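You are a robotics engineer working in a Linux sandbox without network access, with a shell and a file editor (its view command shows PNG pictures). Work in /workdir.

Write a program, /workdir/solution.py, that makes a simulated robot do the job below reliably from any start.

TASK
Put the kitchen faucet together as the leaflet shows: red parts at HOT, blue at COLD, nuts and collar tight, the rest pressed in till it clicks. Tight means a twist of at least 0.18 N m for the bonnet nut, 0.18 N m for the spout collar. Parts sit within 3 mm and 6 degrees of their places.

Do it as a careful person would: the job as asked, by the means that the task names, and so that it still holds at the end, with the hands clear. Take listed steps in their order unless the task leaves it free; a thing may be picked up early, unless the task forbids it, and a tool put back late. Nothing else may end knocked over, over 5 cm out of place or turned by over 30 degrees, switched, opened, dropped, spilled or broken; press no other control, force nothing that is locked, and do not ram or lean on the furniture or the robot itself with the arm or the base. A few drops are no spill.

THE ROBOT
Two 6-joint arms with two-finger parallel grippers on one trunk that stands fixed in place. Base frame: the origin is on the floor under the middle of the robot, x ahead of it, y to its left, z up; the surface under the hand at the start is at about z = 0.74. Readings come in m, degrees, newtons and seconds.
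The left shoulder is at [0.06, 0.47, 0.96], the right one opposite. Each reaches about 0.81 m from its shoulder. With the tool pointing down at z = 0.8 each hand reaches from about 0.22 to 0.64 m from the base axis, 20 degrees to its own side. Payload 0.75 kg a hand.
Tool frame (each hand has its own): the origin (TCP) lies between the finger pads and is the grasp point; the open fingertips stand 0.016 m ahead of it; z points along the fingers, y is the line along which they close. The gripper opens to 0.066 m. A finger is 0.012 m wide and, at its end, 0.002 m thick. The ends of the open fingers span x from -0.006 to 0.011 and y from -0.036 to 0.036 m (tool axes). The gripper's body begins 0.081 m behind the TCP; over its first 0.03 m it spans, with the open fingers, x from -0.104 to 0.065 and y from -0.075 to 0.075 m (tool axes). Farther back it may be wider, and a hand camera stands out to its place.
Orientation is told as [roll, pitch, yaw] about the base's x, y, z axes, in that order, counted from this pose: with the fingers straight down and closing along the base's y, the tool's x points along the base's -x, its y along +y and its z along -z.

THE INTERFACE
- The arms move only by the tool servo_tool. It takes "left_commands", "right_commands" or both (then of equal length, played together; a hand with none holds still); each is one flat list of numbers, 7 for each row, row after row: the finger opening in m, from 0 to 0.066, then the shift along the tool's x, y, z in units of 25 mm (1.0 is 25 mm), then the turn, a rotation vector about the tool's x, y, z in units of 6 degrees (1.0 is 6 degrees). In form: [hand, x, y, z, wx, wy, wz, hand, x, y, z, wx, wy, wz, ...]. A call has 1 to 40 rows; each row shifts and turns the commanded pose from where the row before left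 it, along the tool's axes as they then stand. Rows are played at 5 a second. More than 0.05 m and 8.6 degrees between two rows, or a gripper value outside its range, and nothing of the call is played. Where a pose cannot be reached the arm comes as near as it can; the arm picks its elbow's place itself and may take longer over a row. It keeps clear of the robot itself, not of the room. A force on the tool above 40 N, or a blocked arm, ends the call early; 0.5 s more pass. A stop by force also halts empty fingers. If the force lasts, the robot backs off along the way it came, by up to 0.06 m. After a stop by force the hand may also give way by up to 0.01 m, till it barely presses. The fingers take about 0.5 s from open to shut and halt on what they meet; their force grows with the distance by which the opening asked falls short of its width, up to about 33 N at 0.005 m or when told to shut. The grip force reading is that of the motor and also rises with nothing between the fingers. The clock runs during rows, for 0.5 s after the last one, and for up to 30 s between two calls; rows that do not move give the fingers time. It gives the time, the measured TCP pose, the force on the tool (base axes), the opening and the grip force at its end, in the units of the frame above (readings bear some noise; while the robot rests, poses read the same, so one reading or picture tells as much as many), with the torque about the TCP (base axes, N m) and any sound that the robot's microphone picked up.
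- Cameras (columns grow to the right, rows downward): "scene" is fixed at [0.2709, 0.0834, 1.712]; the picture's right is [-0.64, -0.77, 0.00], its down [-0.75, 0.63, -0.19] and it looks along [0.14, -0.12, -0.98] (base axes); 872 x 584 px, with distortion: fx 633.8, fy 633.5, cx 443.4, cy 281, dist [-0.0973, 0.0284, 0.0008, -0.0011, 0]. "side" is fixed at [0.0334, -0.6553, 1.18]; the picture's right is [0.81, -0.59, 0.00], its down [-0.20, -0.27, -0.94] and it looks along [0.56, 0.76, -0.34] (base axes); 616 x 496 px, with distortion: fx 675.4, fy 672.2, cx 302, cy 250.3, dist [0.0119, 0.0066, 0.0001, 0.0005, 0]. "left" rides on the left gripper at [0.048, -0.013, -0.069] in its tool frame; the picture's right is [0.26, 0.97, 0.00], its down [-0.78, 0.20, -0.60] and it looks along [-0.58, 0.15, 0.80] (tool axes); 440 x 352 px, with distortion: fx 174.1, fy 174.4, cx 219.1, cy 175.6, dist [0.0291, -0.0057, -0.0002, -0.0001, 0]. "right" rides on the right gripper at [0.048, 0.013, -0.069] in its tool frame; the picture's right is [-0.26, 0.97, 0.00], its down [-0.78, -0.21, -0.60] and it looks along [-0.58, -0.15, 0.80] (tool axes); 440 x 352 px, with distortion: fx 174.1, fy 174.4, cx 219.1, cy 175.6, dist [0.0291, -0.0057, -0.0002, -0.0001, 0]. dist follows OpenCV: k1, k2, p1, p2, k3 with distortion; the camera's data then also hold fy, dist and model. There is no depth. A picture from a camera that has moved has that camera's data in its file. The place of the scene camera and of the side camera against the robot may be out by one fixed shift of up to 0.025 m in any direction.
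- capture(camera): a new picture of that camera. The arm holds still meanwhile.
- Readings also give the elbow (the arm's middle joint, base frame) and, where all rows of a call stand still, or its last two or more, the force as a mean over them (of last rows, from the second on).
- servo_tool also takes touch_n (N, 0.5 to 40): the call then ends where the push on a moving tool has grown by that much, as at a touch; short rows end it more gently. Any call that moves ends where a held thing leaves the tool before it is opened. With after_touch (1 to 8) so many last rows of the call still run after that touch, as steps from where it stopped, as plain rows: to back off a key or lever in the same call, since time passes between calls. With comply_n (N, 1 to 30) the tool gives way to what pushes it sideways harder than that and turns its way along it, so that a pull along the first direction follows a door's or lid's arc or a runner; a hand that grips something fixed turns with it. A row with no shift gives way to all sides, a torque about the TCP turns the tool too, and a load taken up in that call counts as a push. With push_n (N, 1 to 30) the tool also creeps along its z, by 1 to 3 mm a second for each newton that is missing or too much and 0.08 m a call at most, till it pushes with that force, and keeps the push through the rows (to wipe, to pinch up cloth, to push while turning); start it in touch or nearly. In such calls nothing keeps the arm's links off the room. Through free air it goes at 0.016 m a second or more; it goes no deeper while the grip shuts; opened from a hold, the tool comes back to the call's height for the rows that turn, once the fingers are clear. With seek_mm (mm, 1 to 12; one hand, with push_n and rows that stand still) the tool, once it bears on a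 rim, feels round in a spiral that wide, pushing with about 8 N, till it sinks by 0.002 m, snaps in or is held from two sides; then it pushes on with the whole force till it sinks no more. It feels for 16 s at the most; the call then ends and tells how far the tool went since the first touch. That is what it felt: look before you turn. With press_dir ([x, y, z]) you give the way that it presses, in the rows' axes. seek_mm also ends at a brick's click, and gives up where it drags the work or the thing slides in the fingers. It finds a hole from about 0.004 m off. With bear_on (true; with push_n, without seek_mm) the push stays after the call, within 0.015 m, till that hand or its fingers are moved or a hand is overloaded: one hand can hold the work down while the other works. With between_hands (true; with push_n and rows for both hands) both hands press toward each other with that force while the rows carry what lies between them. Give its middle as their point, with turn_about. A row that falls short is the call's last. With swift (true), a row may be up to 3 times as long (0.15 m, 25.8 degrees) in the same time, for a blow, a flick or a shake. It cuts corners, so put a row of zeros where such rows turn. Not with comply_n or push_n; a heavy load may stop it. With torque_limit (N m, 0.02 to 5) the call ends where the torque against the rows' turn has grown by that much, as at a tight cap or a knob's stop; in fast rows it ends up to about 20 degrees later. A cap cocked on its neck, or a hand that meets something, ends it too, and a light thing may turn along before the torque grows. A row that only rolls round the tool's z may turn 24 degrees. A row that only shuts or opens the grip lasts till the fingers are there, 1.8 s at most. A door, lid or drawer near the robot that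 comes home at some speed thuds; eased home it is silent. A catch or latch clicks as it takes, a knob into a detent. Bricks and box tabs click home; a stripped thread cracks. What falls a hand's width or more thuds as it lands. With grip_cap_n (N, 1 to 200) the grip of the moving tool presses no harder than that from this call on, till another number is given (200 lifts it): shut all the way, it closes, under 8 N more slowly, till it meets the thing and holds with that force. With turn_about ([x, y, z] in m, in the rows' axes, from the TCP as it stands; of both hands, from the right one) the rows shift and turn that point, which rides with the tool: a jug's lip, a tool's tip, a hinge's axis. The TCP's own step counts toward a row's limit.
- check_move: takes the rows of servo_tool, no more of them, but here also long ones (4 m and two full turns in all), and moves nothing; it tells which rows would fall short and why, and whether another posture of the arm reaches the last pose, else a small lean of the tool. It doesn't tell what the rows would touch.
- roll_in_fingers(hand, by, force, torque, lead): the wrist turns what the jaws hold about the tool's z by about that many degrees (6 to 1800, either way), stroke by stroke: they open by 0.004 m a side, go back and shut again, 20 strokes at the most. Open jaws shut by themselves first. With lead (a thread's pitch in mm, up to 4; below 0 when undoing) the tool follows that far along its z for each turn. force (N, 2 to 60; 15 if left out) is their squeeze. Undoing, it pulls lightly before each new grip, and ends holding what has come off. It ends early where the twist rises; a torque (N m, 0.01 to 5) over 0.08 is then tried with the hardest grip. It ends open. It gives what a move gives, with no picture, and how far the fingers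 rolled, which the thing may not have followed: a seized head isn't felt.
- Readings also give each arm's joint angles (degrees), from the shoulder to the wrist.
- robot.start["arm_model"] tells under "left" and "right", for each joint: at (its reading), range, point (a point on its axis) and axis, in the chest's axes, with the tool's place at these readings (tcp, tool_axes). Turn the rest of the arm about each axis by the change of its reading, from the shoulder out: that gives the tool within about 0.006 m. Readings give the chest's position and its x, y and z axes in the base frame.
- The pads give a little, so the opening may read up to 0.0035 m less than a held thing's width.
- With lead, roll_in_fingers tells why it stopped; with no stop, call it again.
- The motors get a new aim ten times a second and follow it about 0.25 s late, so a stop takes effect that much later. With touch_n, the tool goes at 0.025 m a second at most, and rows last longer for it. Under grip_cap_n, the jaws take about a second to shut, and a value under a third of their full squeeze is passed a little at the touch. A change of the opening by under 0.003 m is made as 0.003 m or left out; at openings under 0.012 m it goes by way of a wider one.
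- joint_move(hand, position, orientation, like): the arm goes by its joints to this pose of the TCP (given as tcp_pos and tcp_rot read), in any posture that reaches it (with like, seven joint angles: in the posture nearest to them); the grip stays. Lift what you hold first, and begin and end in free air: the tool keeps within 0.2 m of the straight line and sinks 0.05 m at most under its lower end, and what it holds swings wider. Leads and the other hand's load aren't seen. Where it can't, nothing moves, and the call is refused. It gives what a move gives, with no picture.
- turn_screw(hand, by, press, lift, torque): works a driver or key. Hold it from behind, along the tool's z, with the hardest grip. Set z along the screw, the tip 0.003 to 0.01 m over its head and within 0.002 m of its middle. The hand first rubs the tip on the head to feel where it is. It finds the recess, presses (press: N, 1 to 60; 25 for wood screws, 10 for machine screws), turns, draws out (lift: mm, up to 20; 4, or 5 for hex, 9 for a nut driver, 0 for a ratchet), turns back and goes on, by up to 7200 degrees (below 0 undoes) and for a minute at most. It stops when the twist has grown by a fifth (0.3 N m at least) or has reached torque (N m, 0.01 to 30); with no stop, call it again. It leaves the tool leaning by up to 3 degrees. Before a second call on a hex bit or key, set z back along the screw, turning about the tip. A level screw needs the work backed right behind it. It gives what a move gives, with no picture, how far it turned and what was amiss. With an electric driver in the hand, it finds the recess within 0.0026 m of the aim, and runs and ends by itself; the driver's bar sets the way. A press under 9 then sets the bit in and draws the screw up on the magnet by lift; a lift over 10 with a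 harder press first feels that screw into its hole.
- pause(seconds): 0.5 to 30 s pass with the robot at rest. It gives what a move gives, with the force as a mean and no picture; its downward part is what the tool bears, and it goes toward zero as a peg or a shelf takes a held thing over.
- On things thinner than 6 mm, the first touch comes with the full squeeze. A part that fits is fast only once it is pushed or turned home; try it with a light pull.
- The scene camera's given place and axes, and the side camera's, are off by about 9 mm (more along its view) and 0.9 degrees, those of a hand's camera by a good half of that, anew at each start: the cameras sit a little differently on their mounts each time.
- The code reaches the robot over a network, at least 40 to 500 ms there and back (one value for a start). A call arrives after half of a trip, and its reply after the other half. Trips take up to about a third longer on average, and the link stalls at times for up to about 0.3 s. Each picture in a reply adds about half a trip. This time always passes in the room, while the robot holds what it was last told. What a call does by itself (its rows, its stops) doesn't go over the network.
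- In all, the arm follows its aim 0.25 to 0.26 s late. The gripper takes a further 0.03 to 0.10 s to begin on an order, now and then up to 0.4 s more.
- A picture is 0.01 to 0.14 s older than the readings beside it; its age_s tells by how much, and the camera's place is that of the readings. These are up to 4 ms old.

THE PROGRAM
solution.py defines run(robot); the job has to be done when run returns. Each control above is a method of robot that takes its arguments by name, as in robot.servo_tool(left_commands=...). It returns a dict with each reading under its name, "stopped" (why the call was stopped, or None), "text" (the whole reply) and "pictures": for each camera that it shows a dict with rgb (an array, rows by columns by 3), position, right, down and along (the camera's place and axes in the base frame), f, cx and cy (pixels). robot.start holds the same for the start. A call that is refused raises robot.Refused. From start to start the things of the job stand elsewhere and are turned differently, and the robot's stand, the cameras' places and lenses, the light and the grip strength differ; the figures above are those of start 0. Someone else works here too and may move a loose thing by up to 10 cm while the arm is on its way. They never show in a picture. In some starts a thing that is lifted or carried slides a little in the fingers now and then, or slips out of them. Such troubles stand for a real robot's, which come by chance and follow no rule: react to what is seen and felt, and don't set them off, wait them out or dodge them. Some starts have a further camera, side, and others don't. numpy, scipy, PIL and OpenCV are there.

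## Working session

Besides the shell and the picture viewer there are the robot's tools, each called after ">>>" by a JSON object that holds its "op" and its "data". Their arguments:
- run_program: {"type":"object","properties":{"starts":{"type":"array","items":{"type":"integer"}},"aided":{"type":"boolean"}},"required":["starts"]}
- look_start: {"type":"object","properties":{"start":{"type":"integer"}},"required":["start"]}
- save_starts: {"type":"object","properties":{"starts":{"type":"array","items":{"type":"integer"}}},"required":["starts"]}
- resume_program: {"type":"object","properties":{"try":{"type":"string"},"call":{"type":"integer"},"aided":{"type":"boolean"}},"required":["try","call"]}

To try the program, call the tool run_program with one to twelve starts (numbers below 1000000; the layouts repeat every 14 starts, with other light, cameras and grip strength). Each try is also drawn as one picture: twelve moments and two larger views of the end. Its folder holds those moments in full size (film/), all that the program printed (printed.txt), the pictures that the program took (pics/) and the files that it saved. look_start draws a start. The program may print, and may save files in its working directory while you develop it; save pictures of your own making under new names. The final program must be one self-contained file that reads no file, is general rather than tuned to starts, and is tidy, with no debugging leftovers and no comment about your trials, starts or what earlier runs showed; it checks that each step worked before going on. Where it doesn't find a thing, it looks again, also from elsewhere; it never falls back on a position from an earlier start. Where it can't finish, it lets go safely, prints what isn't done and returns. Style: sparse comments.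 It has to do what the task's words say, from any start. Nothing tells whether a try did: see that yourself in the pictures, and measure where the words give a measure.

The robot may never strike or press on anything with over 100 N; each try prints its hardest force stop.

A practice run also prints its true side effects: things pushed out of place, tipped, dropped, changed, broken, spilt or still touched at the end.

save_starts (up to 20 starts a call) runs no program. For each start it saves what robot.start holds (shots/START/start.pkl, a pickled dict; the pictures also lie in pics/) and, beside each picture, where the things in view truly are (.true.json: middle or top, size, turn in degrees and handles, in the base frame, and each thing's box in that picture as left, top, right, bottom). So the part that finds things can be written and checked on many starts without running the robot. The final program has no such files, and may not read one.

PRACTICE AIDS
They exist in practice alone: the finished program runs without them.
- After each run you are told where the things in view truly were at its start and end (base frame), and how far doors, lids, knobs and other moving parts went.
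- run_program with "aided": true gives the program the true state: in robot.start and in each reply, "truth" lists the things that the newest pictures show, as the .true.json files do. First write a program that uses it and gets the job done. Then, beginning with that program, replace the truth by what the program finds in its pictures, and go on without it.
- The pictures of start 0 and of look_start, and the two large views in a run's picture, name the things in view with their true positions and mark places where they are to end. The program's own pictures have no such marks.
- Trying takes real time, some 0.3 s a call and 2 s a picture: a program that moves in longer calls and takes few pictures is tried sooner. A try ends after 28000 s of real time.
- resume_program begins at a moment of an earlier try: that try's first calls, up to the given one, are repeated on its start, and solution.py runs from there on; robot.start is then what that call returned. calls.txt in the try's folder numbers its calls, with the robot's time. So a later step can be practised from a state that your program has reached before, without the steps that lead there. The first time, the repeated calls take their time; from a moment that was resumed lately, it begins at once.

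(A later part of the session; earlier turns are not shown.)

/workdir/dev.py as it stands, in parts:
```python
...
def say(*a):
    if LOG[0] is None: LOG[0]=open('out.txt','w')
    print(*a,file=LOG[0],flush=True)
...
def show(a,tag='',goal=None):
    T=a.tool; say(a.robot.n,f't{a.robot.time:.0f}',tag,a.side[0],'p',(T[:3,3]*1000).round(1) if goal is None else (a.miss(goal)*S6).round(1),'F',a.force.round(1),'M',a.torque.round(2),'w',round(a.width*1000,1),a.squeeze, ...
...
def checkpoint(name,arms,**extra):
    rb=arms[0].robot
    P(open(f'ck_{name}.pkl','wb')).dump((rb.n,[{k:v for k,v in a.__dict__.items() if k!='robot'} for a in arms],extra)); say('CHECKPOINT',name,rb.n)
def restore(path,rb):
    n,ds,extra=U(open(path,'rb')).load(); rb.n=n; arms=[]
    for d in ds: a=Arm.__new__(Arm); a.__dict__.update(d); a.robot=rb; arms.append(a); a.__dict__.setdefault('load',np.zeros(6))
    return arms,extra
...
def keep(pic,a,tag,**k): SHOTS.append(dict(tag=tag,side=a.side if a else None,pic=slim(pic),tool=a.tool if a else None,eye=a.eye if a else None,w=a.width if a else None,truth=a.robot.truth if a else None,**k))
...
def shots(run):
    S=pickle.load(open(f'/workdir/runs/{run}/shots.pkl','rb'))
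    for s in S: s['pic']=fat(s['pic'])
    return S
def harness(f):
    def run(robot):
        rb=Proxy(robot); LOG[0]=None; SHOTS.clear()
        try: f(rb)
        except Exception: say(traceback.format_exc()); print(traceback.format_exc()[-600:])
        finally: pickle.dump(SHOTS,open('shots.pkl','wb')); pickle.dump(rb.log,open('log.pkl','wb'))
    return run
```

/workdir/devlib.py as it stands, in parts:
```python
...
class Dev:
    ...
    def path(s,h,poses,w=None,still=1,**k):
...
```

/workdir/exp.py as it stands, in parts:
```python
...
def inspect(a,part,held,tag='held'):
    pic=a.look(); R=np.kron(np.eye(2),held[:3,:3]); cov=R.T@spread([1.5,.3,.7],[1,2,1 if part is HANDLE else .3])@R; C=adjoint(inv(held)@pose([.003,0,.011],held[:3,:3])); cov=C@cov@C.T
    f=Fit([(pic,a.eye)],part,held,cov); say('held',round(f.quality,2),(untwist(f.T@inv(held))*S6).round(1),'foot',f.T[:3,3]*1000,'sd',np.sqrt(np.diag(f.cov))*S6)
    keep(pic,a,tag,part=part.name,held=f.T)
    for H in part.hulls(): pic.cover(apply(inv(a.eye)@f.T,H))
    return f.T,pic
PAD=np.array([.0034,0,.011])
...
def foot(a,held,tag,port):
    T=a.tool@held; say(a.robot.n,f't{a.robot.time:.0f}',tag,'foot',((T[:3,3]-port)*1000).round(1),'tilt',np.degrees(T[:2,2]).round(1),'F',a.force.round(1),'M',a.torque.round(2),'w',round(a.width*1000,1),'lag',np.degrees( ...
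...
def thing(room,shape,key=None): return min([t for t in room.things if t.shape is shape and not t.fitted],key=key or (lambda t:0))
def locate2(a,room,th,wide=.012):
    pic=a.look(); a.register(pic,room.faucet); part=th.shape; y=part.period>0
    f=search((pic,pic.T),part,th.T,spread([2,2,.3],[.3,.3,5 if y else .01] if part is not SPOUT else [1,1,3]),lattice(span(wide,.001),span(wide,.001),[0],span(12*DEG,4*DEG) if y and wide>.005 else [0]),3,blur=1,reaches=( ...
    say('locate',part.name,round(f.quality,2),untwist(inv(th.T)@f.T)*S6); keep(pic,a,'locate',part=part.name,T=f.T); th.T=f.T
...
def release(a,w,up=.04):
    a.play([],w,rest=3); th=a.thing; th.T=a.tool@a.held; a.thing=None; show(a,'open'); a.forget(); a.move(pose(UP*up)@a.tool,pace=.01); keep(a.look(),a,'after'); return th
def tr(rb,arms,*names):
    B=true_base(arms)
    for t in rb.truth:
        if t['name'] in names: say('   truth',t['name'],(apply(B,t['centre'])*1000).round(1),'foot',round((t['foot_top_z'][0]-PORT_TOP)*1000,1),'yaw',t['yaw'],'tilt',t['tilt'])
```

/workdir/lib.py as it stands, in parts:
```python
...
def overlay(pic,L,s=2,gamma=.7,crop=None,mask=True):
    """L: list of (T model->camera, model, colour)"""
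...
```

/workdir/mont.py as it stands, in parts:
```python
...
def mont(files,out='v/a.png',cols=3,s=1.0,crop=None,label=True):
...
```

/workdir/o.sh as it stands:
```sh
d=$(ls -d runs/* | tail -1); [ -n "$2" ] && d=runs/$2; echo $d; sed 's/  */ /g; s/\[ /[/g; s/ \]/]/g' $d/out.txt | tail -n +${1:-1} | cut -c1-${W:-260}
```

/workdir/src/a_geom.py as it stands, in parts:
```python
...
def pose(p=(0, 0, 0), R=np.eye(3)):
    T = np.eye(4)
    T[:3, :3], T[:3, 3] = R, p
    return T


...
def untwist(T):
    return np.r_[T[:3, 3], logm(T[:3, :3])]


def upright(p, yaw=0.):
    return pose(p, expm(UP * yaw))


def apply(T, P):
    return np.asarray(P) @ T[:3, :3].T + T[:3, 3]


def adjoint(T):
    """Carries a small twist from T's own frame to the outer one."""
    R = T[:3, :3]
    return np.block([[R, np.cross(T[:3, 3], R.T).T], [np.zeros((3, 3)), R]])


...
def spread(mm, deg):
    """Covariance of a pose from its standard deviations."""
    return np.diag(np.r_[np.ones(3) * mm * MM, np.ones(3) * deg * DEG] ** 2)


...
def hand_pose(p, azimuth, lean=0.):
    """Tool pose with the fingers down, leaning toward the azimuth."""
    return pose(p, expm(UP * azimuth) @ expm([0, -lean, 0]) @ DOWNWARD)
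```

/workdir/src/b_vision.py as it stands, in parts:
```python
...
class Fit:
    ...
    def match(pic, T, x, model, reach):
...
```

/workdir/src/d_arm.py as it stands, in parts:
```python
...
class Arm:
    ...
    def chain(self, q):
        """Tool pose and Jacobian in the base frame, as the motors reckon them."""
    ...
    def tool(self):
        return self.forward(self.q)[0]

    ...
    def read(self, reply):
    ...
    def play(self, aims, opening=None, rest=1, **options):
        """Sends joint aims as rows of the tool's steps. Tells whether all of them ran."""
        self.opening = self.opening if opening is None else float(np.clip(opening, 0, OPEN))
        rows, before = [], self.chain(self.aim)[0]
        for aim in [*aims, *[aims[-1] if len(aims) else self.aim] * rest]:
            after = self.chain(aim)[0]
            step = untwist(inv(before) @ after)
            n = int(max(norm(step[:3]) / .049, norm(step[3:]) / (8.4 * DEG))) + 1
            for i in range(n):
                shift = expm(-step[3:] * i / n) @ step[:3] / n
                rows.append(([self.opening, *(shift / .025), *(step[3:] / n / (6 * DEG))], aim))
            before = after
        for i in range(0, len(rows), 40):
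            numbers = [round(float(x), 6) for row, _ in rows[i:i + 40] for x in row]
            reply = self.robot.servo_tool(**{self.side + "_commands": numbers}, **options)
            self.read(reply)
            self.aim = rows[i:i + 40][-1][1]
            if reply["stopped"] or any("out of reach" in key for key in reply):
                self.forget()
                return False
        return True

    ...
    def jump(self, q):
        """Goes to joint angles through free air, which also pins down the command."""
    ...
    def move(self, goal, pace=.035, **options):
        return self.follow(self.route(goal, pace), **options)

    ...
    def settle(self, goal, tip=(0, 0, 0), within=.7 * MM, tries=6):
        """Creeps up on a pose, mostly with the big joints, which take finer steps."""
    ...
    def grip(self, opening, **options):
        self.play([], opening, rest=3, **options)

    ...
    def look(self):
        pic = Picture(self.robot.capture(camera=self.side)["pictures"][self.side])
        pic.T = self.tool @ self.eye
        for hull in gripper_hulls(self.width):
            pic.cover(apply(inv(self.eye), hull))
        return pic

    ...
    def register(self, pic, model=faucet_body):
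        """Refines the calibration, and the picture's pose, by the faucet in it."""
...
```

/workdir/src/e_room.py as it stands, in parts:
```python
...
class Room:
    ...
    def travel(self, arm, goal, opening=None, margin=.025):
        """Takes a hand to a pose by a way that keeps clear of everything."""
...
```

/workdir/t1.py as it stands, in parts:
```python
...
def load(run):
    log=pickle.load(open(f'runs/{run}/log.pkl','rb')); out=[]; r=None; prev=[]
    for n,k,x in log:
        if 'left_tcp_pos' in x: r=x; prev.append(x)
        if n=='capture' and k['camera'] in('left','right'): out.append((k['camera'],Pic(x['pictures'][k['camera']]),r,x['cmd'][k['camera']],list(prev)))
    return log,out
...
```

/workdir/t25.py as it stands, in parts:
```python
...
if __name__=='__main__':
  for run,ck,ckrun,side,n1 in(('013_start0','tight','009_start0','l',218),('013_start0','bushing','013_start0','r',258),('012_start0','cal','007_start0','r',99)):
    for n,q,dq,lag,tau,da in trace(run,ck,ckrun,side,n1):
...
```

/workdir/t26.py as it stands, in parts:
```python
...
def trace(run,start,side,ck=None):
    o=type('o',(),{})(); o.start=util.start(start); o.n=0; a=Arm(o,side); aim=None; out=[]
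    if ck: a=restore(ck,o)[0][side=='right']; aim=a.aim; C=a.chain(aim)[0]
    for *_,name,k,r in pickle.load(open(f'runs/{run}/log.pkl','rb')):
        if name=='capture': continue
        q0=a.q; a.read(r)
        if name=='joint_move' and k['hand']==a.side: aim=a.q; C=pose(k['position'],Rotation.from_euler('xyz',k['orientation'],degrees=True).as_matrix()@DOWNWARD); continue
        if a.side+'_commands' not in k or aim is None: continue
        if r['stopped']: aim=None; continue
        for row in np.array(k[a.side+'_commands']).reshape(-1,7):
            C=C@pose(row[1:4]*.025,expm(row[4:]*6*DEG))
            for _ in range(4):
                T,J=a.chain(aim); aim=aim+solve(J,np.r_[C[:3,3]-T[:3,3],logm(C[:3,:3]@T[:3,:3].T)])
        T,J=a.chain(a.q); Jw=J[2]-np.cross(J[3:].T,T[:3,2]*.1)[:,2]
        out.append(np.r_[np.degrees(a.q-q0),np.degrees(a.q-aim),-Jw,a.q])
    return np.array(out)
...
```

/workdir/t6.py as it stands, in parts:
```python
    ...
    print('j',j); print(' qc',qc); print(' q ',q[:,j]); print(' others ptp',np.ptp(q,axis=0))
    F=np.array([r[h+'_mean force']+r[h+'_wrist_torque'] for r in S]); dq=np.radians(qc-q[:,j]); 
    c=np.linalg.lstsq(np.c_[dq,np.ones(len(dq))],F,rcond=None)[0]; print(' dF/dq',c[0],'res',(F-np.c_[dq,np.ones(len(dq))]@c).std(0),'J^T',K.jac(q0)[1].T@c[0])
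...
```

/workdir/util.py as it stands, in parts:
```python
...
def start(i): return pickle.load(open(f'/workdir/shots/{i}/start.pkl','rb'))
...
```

```bash
cd /workdir; cat > solution.py <<'EOF'
import sys; sys.path.insert(0,'/workdir')
from exp import *
def observe(o,a,room):
    pic=o.look(); ok=o.register(pic,room.faucet); T=a.tool@a.held; c=adjoint(pose(UP*.09))
    f=Fit([(pic,pic.T)],SPOUT,T,c@spread(2,[1.5,1.5,3])@c.T); say('observer',ok,round(f.quality,2),untwist(inv(T)@f.T)*S6,'sd',np.sqrt(np.diag(f.cov))*S6); keep(pic,o,'obs',part='spout',T=f.T)
def main(rb):
    arms,e=restore('/workdir/runs/019_start0/ck_c17.pkl',rb); L,R=arms; room=e['room']; a=R
    t=release(a,.056); t.fitted=True; t.T=pose(UP*(PORT_TOP-.0103))
    room.travel(a,hand_pose([-.1,-.2,1.0],30*DEG,20*DEG)); a.jump(a.q)
    room.travel(L,hand_pose([-.11,.09,.90],-40*DEG,25*DEG),OPEN)
    th=thing(room,SPOUT); part=SPOUT; gz=.085
    G=lambda:th.T@hand_pose(UP*gz,90*DEG,50*DEG)@pose(-PAD)
    back=lambda d:pose(th.T[:3,:3]@[0,-d,d/3])@G()
    room.travel(a,back(.07),.045); locate2(a,room,th,.012)
    a.move(back(.035),pace=.012); locate2(a,room,th,.002); g=G()
    a.move(g,pace=.006); a.settle(g,PAD,.8*MM,4); show(a,'at',g); locate2(a,room,th,.001); a.grip(0); show(a,'grip',g); assert a.width>.012
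    held=inv(a.tool)@th.T; held[1,3]-=apply(held,gz*UP)[1]; T=a.tool
    for dz in (.015,.03,.045,.06): a.move(pose(UP*dz)@T,pace=.006); show(a,'lift')
    a.held,_=inspect(a,part,held); a.thing=th; tr(rb,arms,'gooseneck spout','spout board')
    checkpoint('spout',arms,room=room)
    P=UP*PORT_TOP; A=lambda z:pose(P+UP*z*MM)@inv(a.held)
    room.travel(a,A(35)); observe(L,a,room); tr(rb,arms,'gooseneck spout')
    a.held,pic=inspect(a,part,a.held); say(a.register(pic,room.faucet),untwist(a.fix)*S6); keep(pic,a,'hover',held=a.held); tip=a.held[:3,3]
    a.move(A(20),pace=.005); say(a.settle(A(20),tip,.6*MM,4)); foot(a,a.held,'hover',P); observe(L,a,room); tr(rb,arms,'gooseneck spout')
    checkpoint('spout2',arms,room=room)
    for z in (14,10,5,0,-5,-10,-15,-20,-25,-30):
        a.move(A(z),pace=.004,load=np.zeros(3)); foot(a,a.held,f'z{z}',P); zz=((a.tool@a.held)[2,3]-PORT_TOP)/MM
        if zz>z+2.5: break
    observe(L,a,room); checkpoint('spout3',arms,room=room)
    for F in (4,8,12,16,20,24,0):
        zz=((a.tool@a.held)[2,3]-PORT_TOP)/MM
        a.move(A(zz),load=-UP*F,tip=tip,rest=2); foot(a,a.held,f'F{F}',P)
    observe(L,a,room); tr(rb,arms,'gooseneck spout'); checkpoint('spout4',arms,room=room)
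run=harness(main)
EOF
echo
```

```text
(no output)
```

>>> {"op": "resume_program", "data": {"try": "019_start0", "call": 454, "aided": true}}

```text
start 0: the program ran to its end; ended at 875 s after 49 calls; force stops 0; side effects: none; picture: runs/020_start0/film.png
truly, at the start (base frame, m): red valve cartridge middle [0.429, 0.197, 0.772], turned -62.0 degrees; blue valve cartridge middle [0.478, 0.223, 0.772], turned -62.0 degrees; spout bushing middle [0.423, -0.247, 0.778], turned -91.0 degrees; bonnet nut middle [0.29, 0.197, 0.749], turned -89.0 degrees; bonnet nut middle [0.347, 0.052, 0.749], turned -88.0 degrees; cross handle middle [0.415, 0.003, 0.756], turned -98.0 degrees; cross handle middle [0.362, -0.123, 0.756], turned -56.0 degrees; red index button middle [0.522, 0.247, 0.76], turned -62.0 degrees; blue index button middle [0.562, 0.268, 0.76], turned -62.0 degrees; spout collar middle [0.289, -0.029, 0.752], turned -75.0 degrees; gooseneck spout middle [0.518, -0.215, 0.852], turned -91.0 degrees; cartridge board middle [0.493, 0.232, 0.749], turned -62.0 degrees; spout board middle [0.499, -0.232, 0.762], turned -91.0 degrees
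truly, at the end (base frame, m): red valve cartridge middle [0.51, 0.102, 0.838], turned -63.0 degrees; blue valve cartridge middle [0.477, 0.224, 0.772], turned -62.0 degrees; bonnet nut middle [0.51, 0.102, 0.834], turned -37.0 degrees; bonnet nut middle [0.347, 0.052, 0.749], turned -88.0 degrees; cross handle middle [0.51, 0.102, 0.866], turned -90.0 degrees; cross handle middle [0.362, -0.123, 0.756], turned -56.0 degrees; red index button middle [0.51, 0.102, 0.885], turned -72.0 degrees; blue index button middle [0.561, 0.269, 0.76], turned -62.0 degrees; spout collar middle [0.51, 0.0, 0.837], turned -91.0 degrees; gooseneck spout middle [0.455, -0.005, 0.918], turned -85.0 degrees; spout board middle [0.497, -0.235, 0.762], turned -91.0 degrees; cartridge board middle [0.492, 0.233, 0.749], turned -62.0 degrees; faucet leaflet middle [0.769, 0.073, 0.873], turned -80.0 degrees
```

```bash
cd /workdir; W=200 sh o.sh
```

```text
runs/020_start0
455 t805 open r p [-8.8 -1.4 843.7] F [1.8 -0. 1.6] M [-0.01 -0.07 0.17] w 56.1 0.0 lag [-0.1 0.2 1.1 -0.3 -0.5 -0.1] 
locate spout 0.68 [0.56 7.67 -0.05 0.16 -1.1 -2.94]
locate spout 0.68 [-0.89 -0.66 0.02 0.08 -0.08 1.29]
469 t831 at r p [-1.5 -0.2 -1.9 -0.2 0.1 0.7] F [-1. -1. 2.4] M [0.08 0.05 0.09] w 45.2 0.0 lag [0.4 0.5 0.6 -0.1 -0.3 0.1] 
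locate spout 0.71 [0.13 0.91 -0.02 0.24 -0.08 -0.25]
471 t833 grip r p [-1.3 0.1 -0.4 -0.2 0. 0.7] F [-2.1 -0.4 3.] M [-0.06 0.11 0.11] w 17.0 32.3 lag [0.3 0.7 0.6 -0. -0.3 -0.2] 
472 t835 lift r p [59.6 -226. 845.] F [6.3 1.8 -6.4] M [-0. -0.24 -0.06] w 17.0 33.1 lag [0.3 2.5 0.8 -0.3 -0.4 -0.6] 
473 t837 lift r p [59.8 -225.4 863.6] F [4.8 0.7 -6.3] M [-0.02 -0.11 -0.04] w 17.0 32.5 lag [-0.2 2.5 0.8 -0.9 -0. -0.1] 
474 t838 lift r p [60.5 -224. 881.4] F [3.7 -0.2 -6.5] M [-0.02 -0.12 0.13] w 17.0 32.9 lag [-0.2 2.3 1. -0.7 0. -0.3] 
475 t840 lift r p [60.6 -223.7 894.2] F [-0. -0.2 -8.5] M [0.03 -0.28 -0.03] w 17.0 33.4 lag [-0.2 2.5 1.2 -0.3 -0.1 -0.6] 
held 0.82 [1.1 0.1 0. -0.1 0.4 0.] foot [70.03 0.1 65.91] sd [0.31 1.4 0.67 0.66 0.15 0.46]
 truth gooseneck spout [5.4 -222.1 909.] foot -35.0 yaw -91.0 tilt 1
 truth spout board [-14.8 -241.8 762.] foot -95.0 yaw -91.0 tilt 0
CHECKPOINT spout 476
observer True 0.59 [-1.61 -2.49 0. -1.52 1.08 -0.01] sd [2.58 1.78 2. 0.93 1.23 3.]
 truth gooseneck spout [-53.6 -8.1 983.] foot 39.0 yaw -87.0 tilt 1
held 0.78 [-0.5 0. 0.1 0.1 0.2 -0.] foot [69.75 -0.07 65.7] sd [0.34 1.33 0.79 0.66 0.17 0.47]
True [-0.49 -0.39 -0.04 -0.02 0.02 0.04]
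True
483 t850 hover foot [0.1 0.2 19.] tilt [-0.3 0.1] F [1.5 1.8 -4.7] M [-0.12 0.02 0.05] w 17.0 lag [0.3 2.4 1.3 -0.6 0.1 -0.] 
observer True 0.77 [1.04 1.42 0.02 0.19 -0.19 -0.01] sd [2.48 1.72 2. 0.86 1.2 3.]
 truth gooseneck spout [-53.7 -8.1 966.] foot 22.0 yaw -87.0 tilt 0
CHECKPOINT spout2 484
485 t851 z14 foot [0.2 0.7 15.3] tilt [-0.2 -0.1] F [1.7 1.9 1.2] M [-0.14 -0.02 0.04] w 17.0 lag [0.3 0.8 0.4 -0.6 -0. 0.1] 
486 t852 z10 foot [-0.3 0.1 11.] tilt [-0.2 -0.1] F [1.5 2.2 1.6] M [-0.1 0.01 0.01] w 17.0 lag [0.3 0.6 0.9 -0.5 -0.2 -0.1] 
487 t854 z5 foot [0.4 -0.2 6.3] tilt [-0.1 -0.] F [1.2 1.7 2.] M [-0.16 0.03 0.01] w 17.0 lag [0.3 0.7 0.5 -0.7 -0. 0.2] 
488 t855 z0 foot [0.6 0.2 1.7] tilt [-0.1 -0.1] F [1.2 1.4 1.8] M [-0.19 0.06 0.1] w 17.0 lag [0.2 0.8 0.4 -0.6 0. 0.3] 
489 t857 z-5 foot [0.6 -0.4 -3.3] tilt [-0. -0.] F [1.5 0.5 1.7] M [-0.18 0.02 0.06] w 17.0 lag [0.1 0.6 0.6 -0.7 -0.1 0.4] 
490 t858 z-10 foot [0.5 -0.7 -9.7] tilt [-0.2 0.1] F [-2.2 -1.5 1.] M [-0.01 -0.09 -0.09] w 17.0 lag [0. 0.8 0.6 -0.7 -0.1 0.1] 
491 t859 z-15 foot [0.1 -0.3 -16.3] tilt [0.1 0.1] F [-4.2 -2.5 0.6] M [-0.09 -0.15 -0.11] w 17.0 lag [-0.1 1. 0.3 -0.7 0.1 0.3] 
492 t861 z-20 foot [0. -0. -18.6] tilt [-0.1 -0.1] F [1.5 0.9 2.2] M [-0.15 0.06 0.03] w 17.0 lag [-0.1 0.7 0.5 -0.6 0.1 0.1] 
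493 t862 z-25 foot [-0.1 -0.3 -23.5] tilt [-0.1 -0.] F [2.2 1.1 1.1] M [-0.13 0.06 0.03] w 17.0 lag [-0.1 0.6 0.7 -0.6 -0. 0.1] 
494 t863 z-30 foot [0.1 -0.4 -28.] tilt [-0. -0.] F [-0. -1.7 2.8] M [-0.21 0.01 0.06] w 17.0 lag [-0.1 0.6 0.6 -0.7 0.1 0.3] 
observer True 0.47 [-1.63 -1.63 1.84 -0.67 0.63 0.08] sd [2.46 1.68 0.93 0.8 1.19 1.04]
CHECKPOINT spout3 495
496 t865 F4 foot [0.2 -0.9 -28.3] tilt [-0.9 0.7] F [0.1 0.7 7.4] M [0.27 -0.01 -0.04] w 17.0 lag [0.1 0.1 0. 1.6 -0.3 -0.6] 
497 t866 F8 foot [1. -3.6 -28.3] tilt [-2.2 2.3] F [-5.8 -0.9 11.6] M [0.46 0.02 -0.04] w 17.0 lag [0.9 -0.6 -1.1 1.8 0. 0.1] 
498 t868 F12 foot [5. -6.9 -29.2] tilt [-3.8 3.5] F [4.7 8.7 16.4] M [0.23 0.82 0.14] w 17.7 lag [1.1 -1.4 -1.5 2.9 -0.7 0.6] {'heard': 'snap'}
499 t869 F16 foot [7.8 -13. -32.4] tilt [-5.5 5.4] F [8.5 11.3 20.6] M [0.21 0.57 -0.1] w 17.7 lag [1.4 -2.2 -1.9 2.7 -0.9 0.8] 
500 t870 F20 foot [6.2 -51.4 -84.5] tilt [-4.1 12.] F [-4.8 -10.3 20.] M [-0.02 -0.15 0.] w 0.0 lag [0.1 1.6 0.7 -0.5 0. -0.1] {'stopped': 'stopped in row 4 (right hand): the held thing left the tool;
501 t873 F24 foot [14.2 -37.9 -102.] tilt [-7.7 9.3] F [2.4 0.5 26.4] M [0.4 0.55 -0.06] w 0.0 lag [0. -3.2 -1.8 3.2 0. -0.1] 
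502 t875 F0 foot [12.2 -23.1 -104.3] tilt [-0.4 1.4] F [-7.4 -15.7 3.6] M [-0.4 -0.26 -0.45] w 0.0 lag [-2. 0.2 1.4 -1.9 0.8 -0.3] 
observer True 0.28 [0.6 1.48 0.18 0.51 -0.12 0.55] sd [2.35 1.9 1.06 0.83 1.04 1.]
 truth gooseneck spout [-54.1 -10.7 918.] foot -26.0 yaw -85.0 tilt 0
CHECKPOINT spout4 503
```

```bash
cd /workdir
cat > t30.py <<'EOF'
from exp import *
import re,util,glob
class RB: start=util.start(0)
arms={s:Arm(RB,s) for s in('left','right')}
D=[]
for run in ('008_start0','009_start0','013_start0','015_start0','018_start0','019_start0','020_start0'):
    try: log={n:(name,k,r) for n,name,k,r in pickle.load(open(f'runs/{run}/log.pkl','rb'))}
    except Exception as e: print(run,e); continue
    for line in open(f'runs/{run}/out.txt'):
        m=re.match(r'(\d+) t\d+ .*lag \[([^\]]*)\](.*)',line)
        if not m or 'stopped' in m.group(3): continue
        n=int(m.group(1))
        while n in log and log[n][0]!='servo_tool': n-=1
        if n not in log: continue
        name,k,r=log[n]; side='left' if 'left_commands' in k else 'right'; a=arms[side]; a.read(r)
        J=a.chain(a.q)[1]; tau=J.T@np.r_[r[side+'_force'],r[side+'_wrist_torque']]
        D.append(np.r_[np.array(m.group(2).split(),float),tau,a.sign])
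D=np.array(D); print(len(D))
im=np.full((800,1500,3),255,np.uint8)
for j in range(6):
    x,y=D[:,j],D[:,6+j]; A=np.c_[np.radians(x),np.ones(len(x))]; w=np.ones(len(x))
    for _ in range(5):
        c=np.linalg.lstsq(A*w[:,None],y*w,rcond=None)[0]; r=y-A@c; w=1/(1+(r/(2*np.median(abs(r))))**2)**.5
    print(j,c,np.median(abs(r)),y.min(),y.max())
    ox,oy=j%3*500+250,j//3*400+200; sy=180/abs(y).max()
    cv2.line(im,(ox-240,oy),(ox+240,oy),(0,0,0)); cv2.line(im,(ox,oy-190),(ox,oy+190),(0,0,0)); cv2.putText(im,f'j{j} ymax {abs(y).max():.1f} x +-4deg',(ox-240,oy-175),0,.5,(0,0,0))
    for a,b,s in zip(x,y,D[:,12]): cv2.circle(im,(int(ox+a*60),int(oy-b*sy)),2,(255,0,0) if s>0 else (0,0,255),-1)
cv2.imwrite('v/k.png',im)
EOF
rm -f v/*.png; python t30.py
```

```text
240
0 [64.81  0.01] 0.38023544139924825 -4.673037253358941 1.870698443271689
1 [167.88  -4.8 ] 1.9606529409252238 -21.414888038631826 9.324499799958408
2 [215.31  -2.88] 0.9822322282338334 -15.83190236531972 4.350653764270268
3 [24.3  -0.03] 0.21047033744069465 -1.5569634687550593 3.6564229230612706
4 [ 3.86 -0.8 ] 1.0005691645170742 -4.59058232413252 3.083052529438348
5 [9.3  0.01] 0.0648920564428979 -0.6757001434025427 0.7376137720565938
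```

View /workdir/v/k.png

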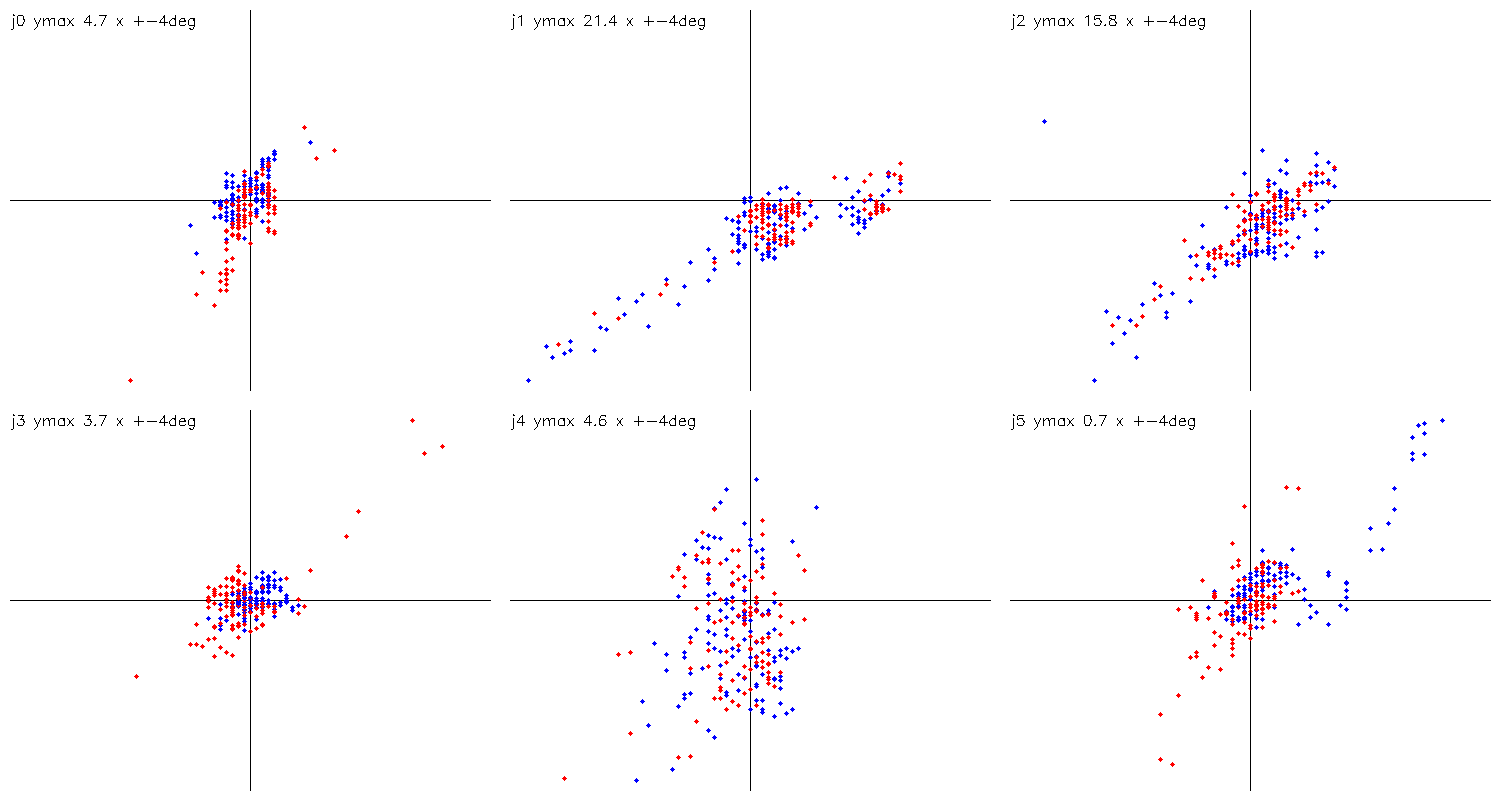

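```bash
cd /workdir; sed -i 's/^STIFFNESS = .*/STIFFNESS = np.array([43, 262, 222, 75, 38, 10.4])/' src/d_arm.py; cat > solution.py <<'EOF'
import sys; sys.path.insert(0,'/workdir')
from exp import *
def main(rb):
    arms,e=restore('/workdir/runs/020_start0/ck_spout3.pkl',rb); L,R=arms; room=e['room']; a=R
    P=UP*PORT_TOP; A=lambda z:pose(P+UP*z*MM)@inv(a.held); tip=apply(a.held,UP*.085)
    zz=((a.tool@a.held)[2,3]-PORT_TOP)/MM
    for F in (4,8,12,16,20,24,28,32,16,0):
        a.move(A(zz),load=-UP*F,tip=tip,rest=2); foot(a,a.held,f'F{F}',P); assert a.width>.012
    keep(L.look(),L,'obs'); tr(rb,arms,'gooseneck spout'); checkpoint('spout4',arms,room=room)
    for da in (-5,-10,-15,0):
        a.move(upright(P+UP*zz*MM,da*DEG)@inv(a.held),load=np.zeros(3)); foot(a,a.held,f'yaw{da}',P); L.look(); tr(rb,arms,'gooseneck spout')
    for F in (4,8,0):
        a.move(A(zz),load=UP*F,tip=tip,rest=2); foot(a,a.held,f'pull{F}',P); assert a.width>.012
    a.grip(.045); a.move(pose([0,-.06,.02])@a.tool,pace=.01); keep(a.look(),a,'end'); tr(rb,arms,'gooseneck spout')
run=harness(main)
EOF
echo
```

```text
(no output)
```

>>> {"op": "resume_program", "data": {"try": "020_start0", "call": 495, "aided": true}}

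```text
start 0: the program ran to its end; ended at 893 s after 25 calls; force stops 0; side effects: none; picture: runs/021_start0/film.png
truly, at the start (base frame, m): red valve cartridge middle [0.429, 0.197, 0.772], turned -62.0 degrees; blue valve cartridge middle [0.478, 0.223, 0.772], turned -62.0 degrees; spout bushing middle [0.423, -0.247, 0.778], turned -91.0 degrees; bonnet nut middle [0.29, 0.197, 0.749], turned -89.0 degrees; bonnet nut middle [0.347, 0.052, 0.749], turned -88.0 degrees; cross handle middle [0.415, 0.003, 0.756], turned -98.0 degrees; cross handle middle [0.362, -0.123, 0.756], turned -56.0 degrees; red index button middle [0.522, 0.247, 0.76], turned -62.0 degrees; blue index button middle [0.562, 0.268, 0.76], turned -62.0 degrees; spout collar middle [0.289, -0.029, 0.752], turned -75.0 degrees; gooseneck spout middle [0.518, -0.215, 0.852], turned -91.0 degrees; cartridge board middle [0.493, 0.232, 0.749], turned -62.0 degrees; spout board middle [0.499, -0.232, 0.762], turned -91.0 degrees
truly, at the end (base frame, m): blue valve cartridge middle [0.477, 0.224, 0.772], turned -62.0 degrees; bonnet nut middle [0.51, 0.102, 0.834], turned -37.0 degrees; bonnet nut middle [0.347, 0.052, 0.749], turned -88.0 degrees; cross handle middle [0.51, 0.102, 0.866], turned -90.0 degrees; cross handle middle [0.362, -0.123, 0.756], turned -56.0 degrees; red index button middle [0.51, 0.102, 0.885], turned -72.0 degrees; blue index button middle [0.561, 0.269, 0.76], turned -62.0 degrees; spout collar middle [0.51, 0.0, 0.837], turned -98.0 degrees; gooseneck spout middle [0.455, -0.003, 0.918], turned -87.0 degrees; cartridge board middle [0.492, 0.233, 0.749], turned -62.0 degrees; spout board middle [0.497, -0.235, 0.762], turned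 -91.0 degrees; faucet leaflet middle [0.769, 0.073, 0.873], turned -80.0 degrees
```

```bash
cd /workdir; W=200 sh o.sh; rm -f v/*.png; python - <<'EOF'
from exp import *
S=shots('020_start0'); L=[]
for s in S:
    if s['tag'] in('obs','hover','held','locate'):
        pic=s['pic']; M=[(inv(s['eye'])@s['held'],SPOUT,(0,255,0))] if 'held' in s else [(inv(pic.T)@s['T'],SPOUT,(0,255,0))]
        L.append(overlay(pic,M,1,mask=False))
print(len(L)); mont(L[:9],cols=3)
EOF
ls v
```

```text
runs/021_start0
496 t865 F4 foot [0.1 -0.1 -28.2] tilt [-0.1 -0.1] F [3.2 1.2 5.9] M [-0.07 -0.12 0.14] w 17.0 lag [-0.1 0.2 0.3 0.2 -0.5 -0.6] 
497 t866 F8 foot [-0.4 -0.2 -28.1] tilt [0.1 -0.1] F [-1.7 -1.9 9.] M [0.07 -0.25 -0.06] w 17.0 lag [-0.1 -0.4 -0.1 0.6 -0.5 -0.4] 
498 t868 F12 foot [-0.4 -0.3 -28.2] tilt [0.2 -0.1] F [2.5 0.9 12.9] M [-0.02 -0.16 0.04] w 17.0 lag [-0.2 -0.9 -0.5 1.1 -0.7 -0.4] 
499 t869 F16 foot [-1.4 -0.8 -28.2] tilt [0.5 -0.2] F [-3.2 -2.2 15.] M [0.47 -0.36 -0.1] w 17.3 lag [-0.3 -1.5 -0.8 1.6 -0.5 -0.4] 
500 t870 F20 foot [-1.1 -1.2 -29.1] tilt [0.4 -0.1] F [7. 4.2 19.9] M [0.01 0.01 0.24] w 17.3 lag [-0.3 -2. -1.1 2. -0.9 -0.5] {'heard': 'snap'}
501 t872 F24 foot [-1.3 -1.1 -29.] tilt [0.5 -0.1] F [-6. -4.5 21.] M [0.39 -0.37 -0.19] w 17.3 lag [-0.3 -2.5 -1.7 2.4 -0.7 -0.4] 
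502 t873 F28 foot [-1.3 -1.2 -29.] tilt [0.5 -0.1] F [-0.8 -0.4 25.6] M [0.24 -0.35 -0.04] w 17.3 lag [-0.3 -3. -2.1 2.8 -0.9 -0.4] 
503 t875 F32 foot [-1.4 -1.2 -28.9] tilt [0.6 -0.2] F [4.4 3.8 30.3] M [0.12 -0.44 -0.13] w 17.3 lag [-0.3 -3.6 -2.4 3.3 -1. -0.4] 
504 t877 F16 foot [-1.4 -1.1 -29.1] tilt [0.7 -0.1] F [-0.8 -1.4 16.7] M [0.15 -0.32 -0.16] w 17.3 lag [-0.3 -1.2 -1.1 1.6 -0.2 -0.2] 
505 t879 F0 foot [-1.1 -1. -29.5] tilt [0.5 -0.1] F [-0.1 -1.4 2.3] M [0.21 -0.08 -0.02] w 17.3 lag [-0.3 1. 0.5 -0. 0.3 0.] 
 truth gooseneck spout [-53.8 -8.9 918.] foot -26.0 yaw -87.0 tilt 0
CHECKPOINT spout4 506
507 t880 yaw-5 foot [-0.3 -1. -29.6] tilt [-0.1 0.2] F [12.2 7.3 -3.6] M [-0.09 0.01 0.51] w 17.3 lag [-0.2 2.4 0.4 -0.8 0.3 -0.7] 
 truth gooseneck spout [-53.8 -8.9 918.] foot -26.0 yaw -87.0 tilt 0
509 t881 yaw-10 foot [-0. -0. -29.7] tilt [-0.1 -0.1] F [13.2 8.3 -4.3] M [-0.08 -0.08 0.48] w 17.0 lag [-0.2 2.5 0.3 -0.3 0.3 -1.1] 
 truth gooseneck spout [-53.8 -8.9 918.] foot -26.0 yaw -87.0 tilt 0
511 t883 yaw-15 foot [-0.2 0.5 -29.6] tilt [-0.1 0.2] F [11.2 7.5 -5.6] M [0.06 0.07 0.42] w 17.0 lag [-0.1 2.6 -0.1 -0.5 0.6 -0.7] 
 truth gooseneck spout [-53.8 -8.9 918.] foot -26.0 yaw -87.0 tilt 0
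513 t884 yaw0 foot [-0.8 -0.6 -29.] tilt [0.2 0.2] F [-12.7 -6.5 -2.2] M [-0. -0.06 -0.44] w 17.3 lag [0.4 0.6 1.8 -0.4 -0.7 0.6] 
 truth gooseneck spout [-53.8 -8.9 918.] foot -26.0 yaw -87.0 tilt 0
515 t886 pull4 foot [-0.4 -1. -29.2] tilt [-0.2 0.4] F [-5.6 -1. -13.4] M [-0.41 0.15 0.] w 17.0 lag [0.4 2.6 1.9 -1.5 -0.2 0.4] 
516 t887 pull8 foot [-0.3 -0.9 -29.1] tilt [-0.2 0.4] F [-5.9 -2.4 -15.2] M [-0.14 0.26 -0.06] w 17.0 lag [0.4 3.2 2.2 -1.9 0. 0.4] 
517 t889 pull0 foot [-0.2 -1. -29.] tilt [-0.3 0.4] F [-2.2 -0.6 -8.6] M [0.23 -0.07 -0.1] w 17.0 lag [0.4 2.1 1.4 -1.2 -0.2 0.3] 
 truth gooseneck spout [-53.8 -8.9 918.] foot -26.0 yaw -87.0 tilt 0
10
a.png
cams0.pkl
```

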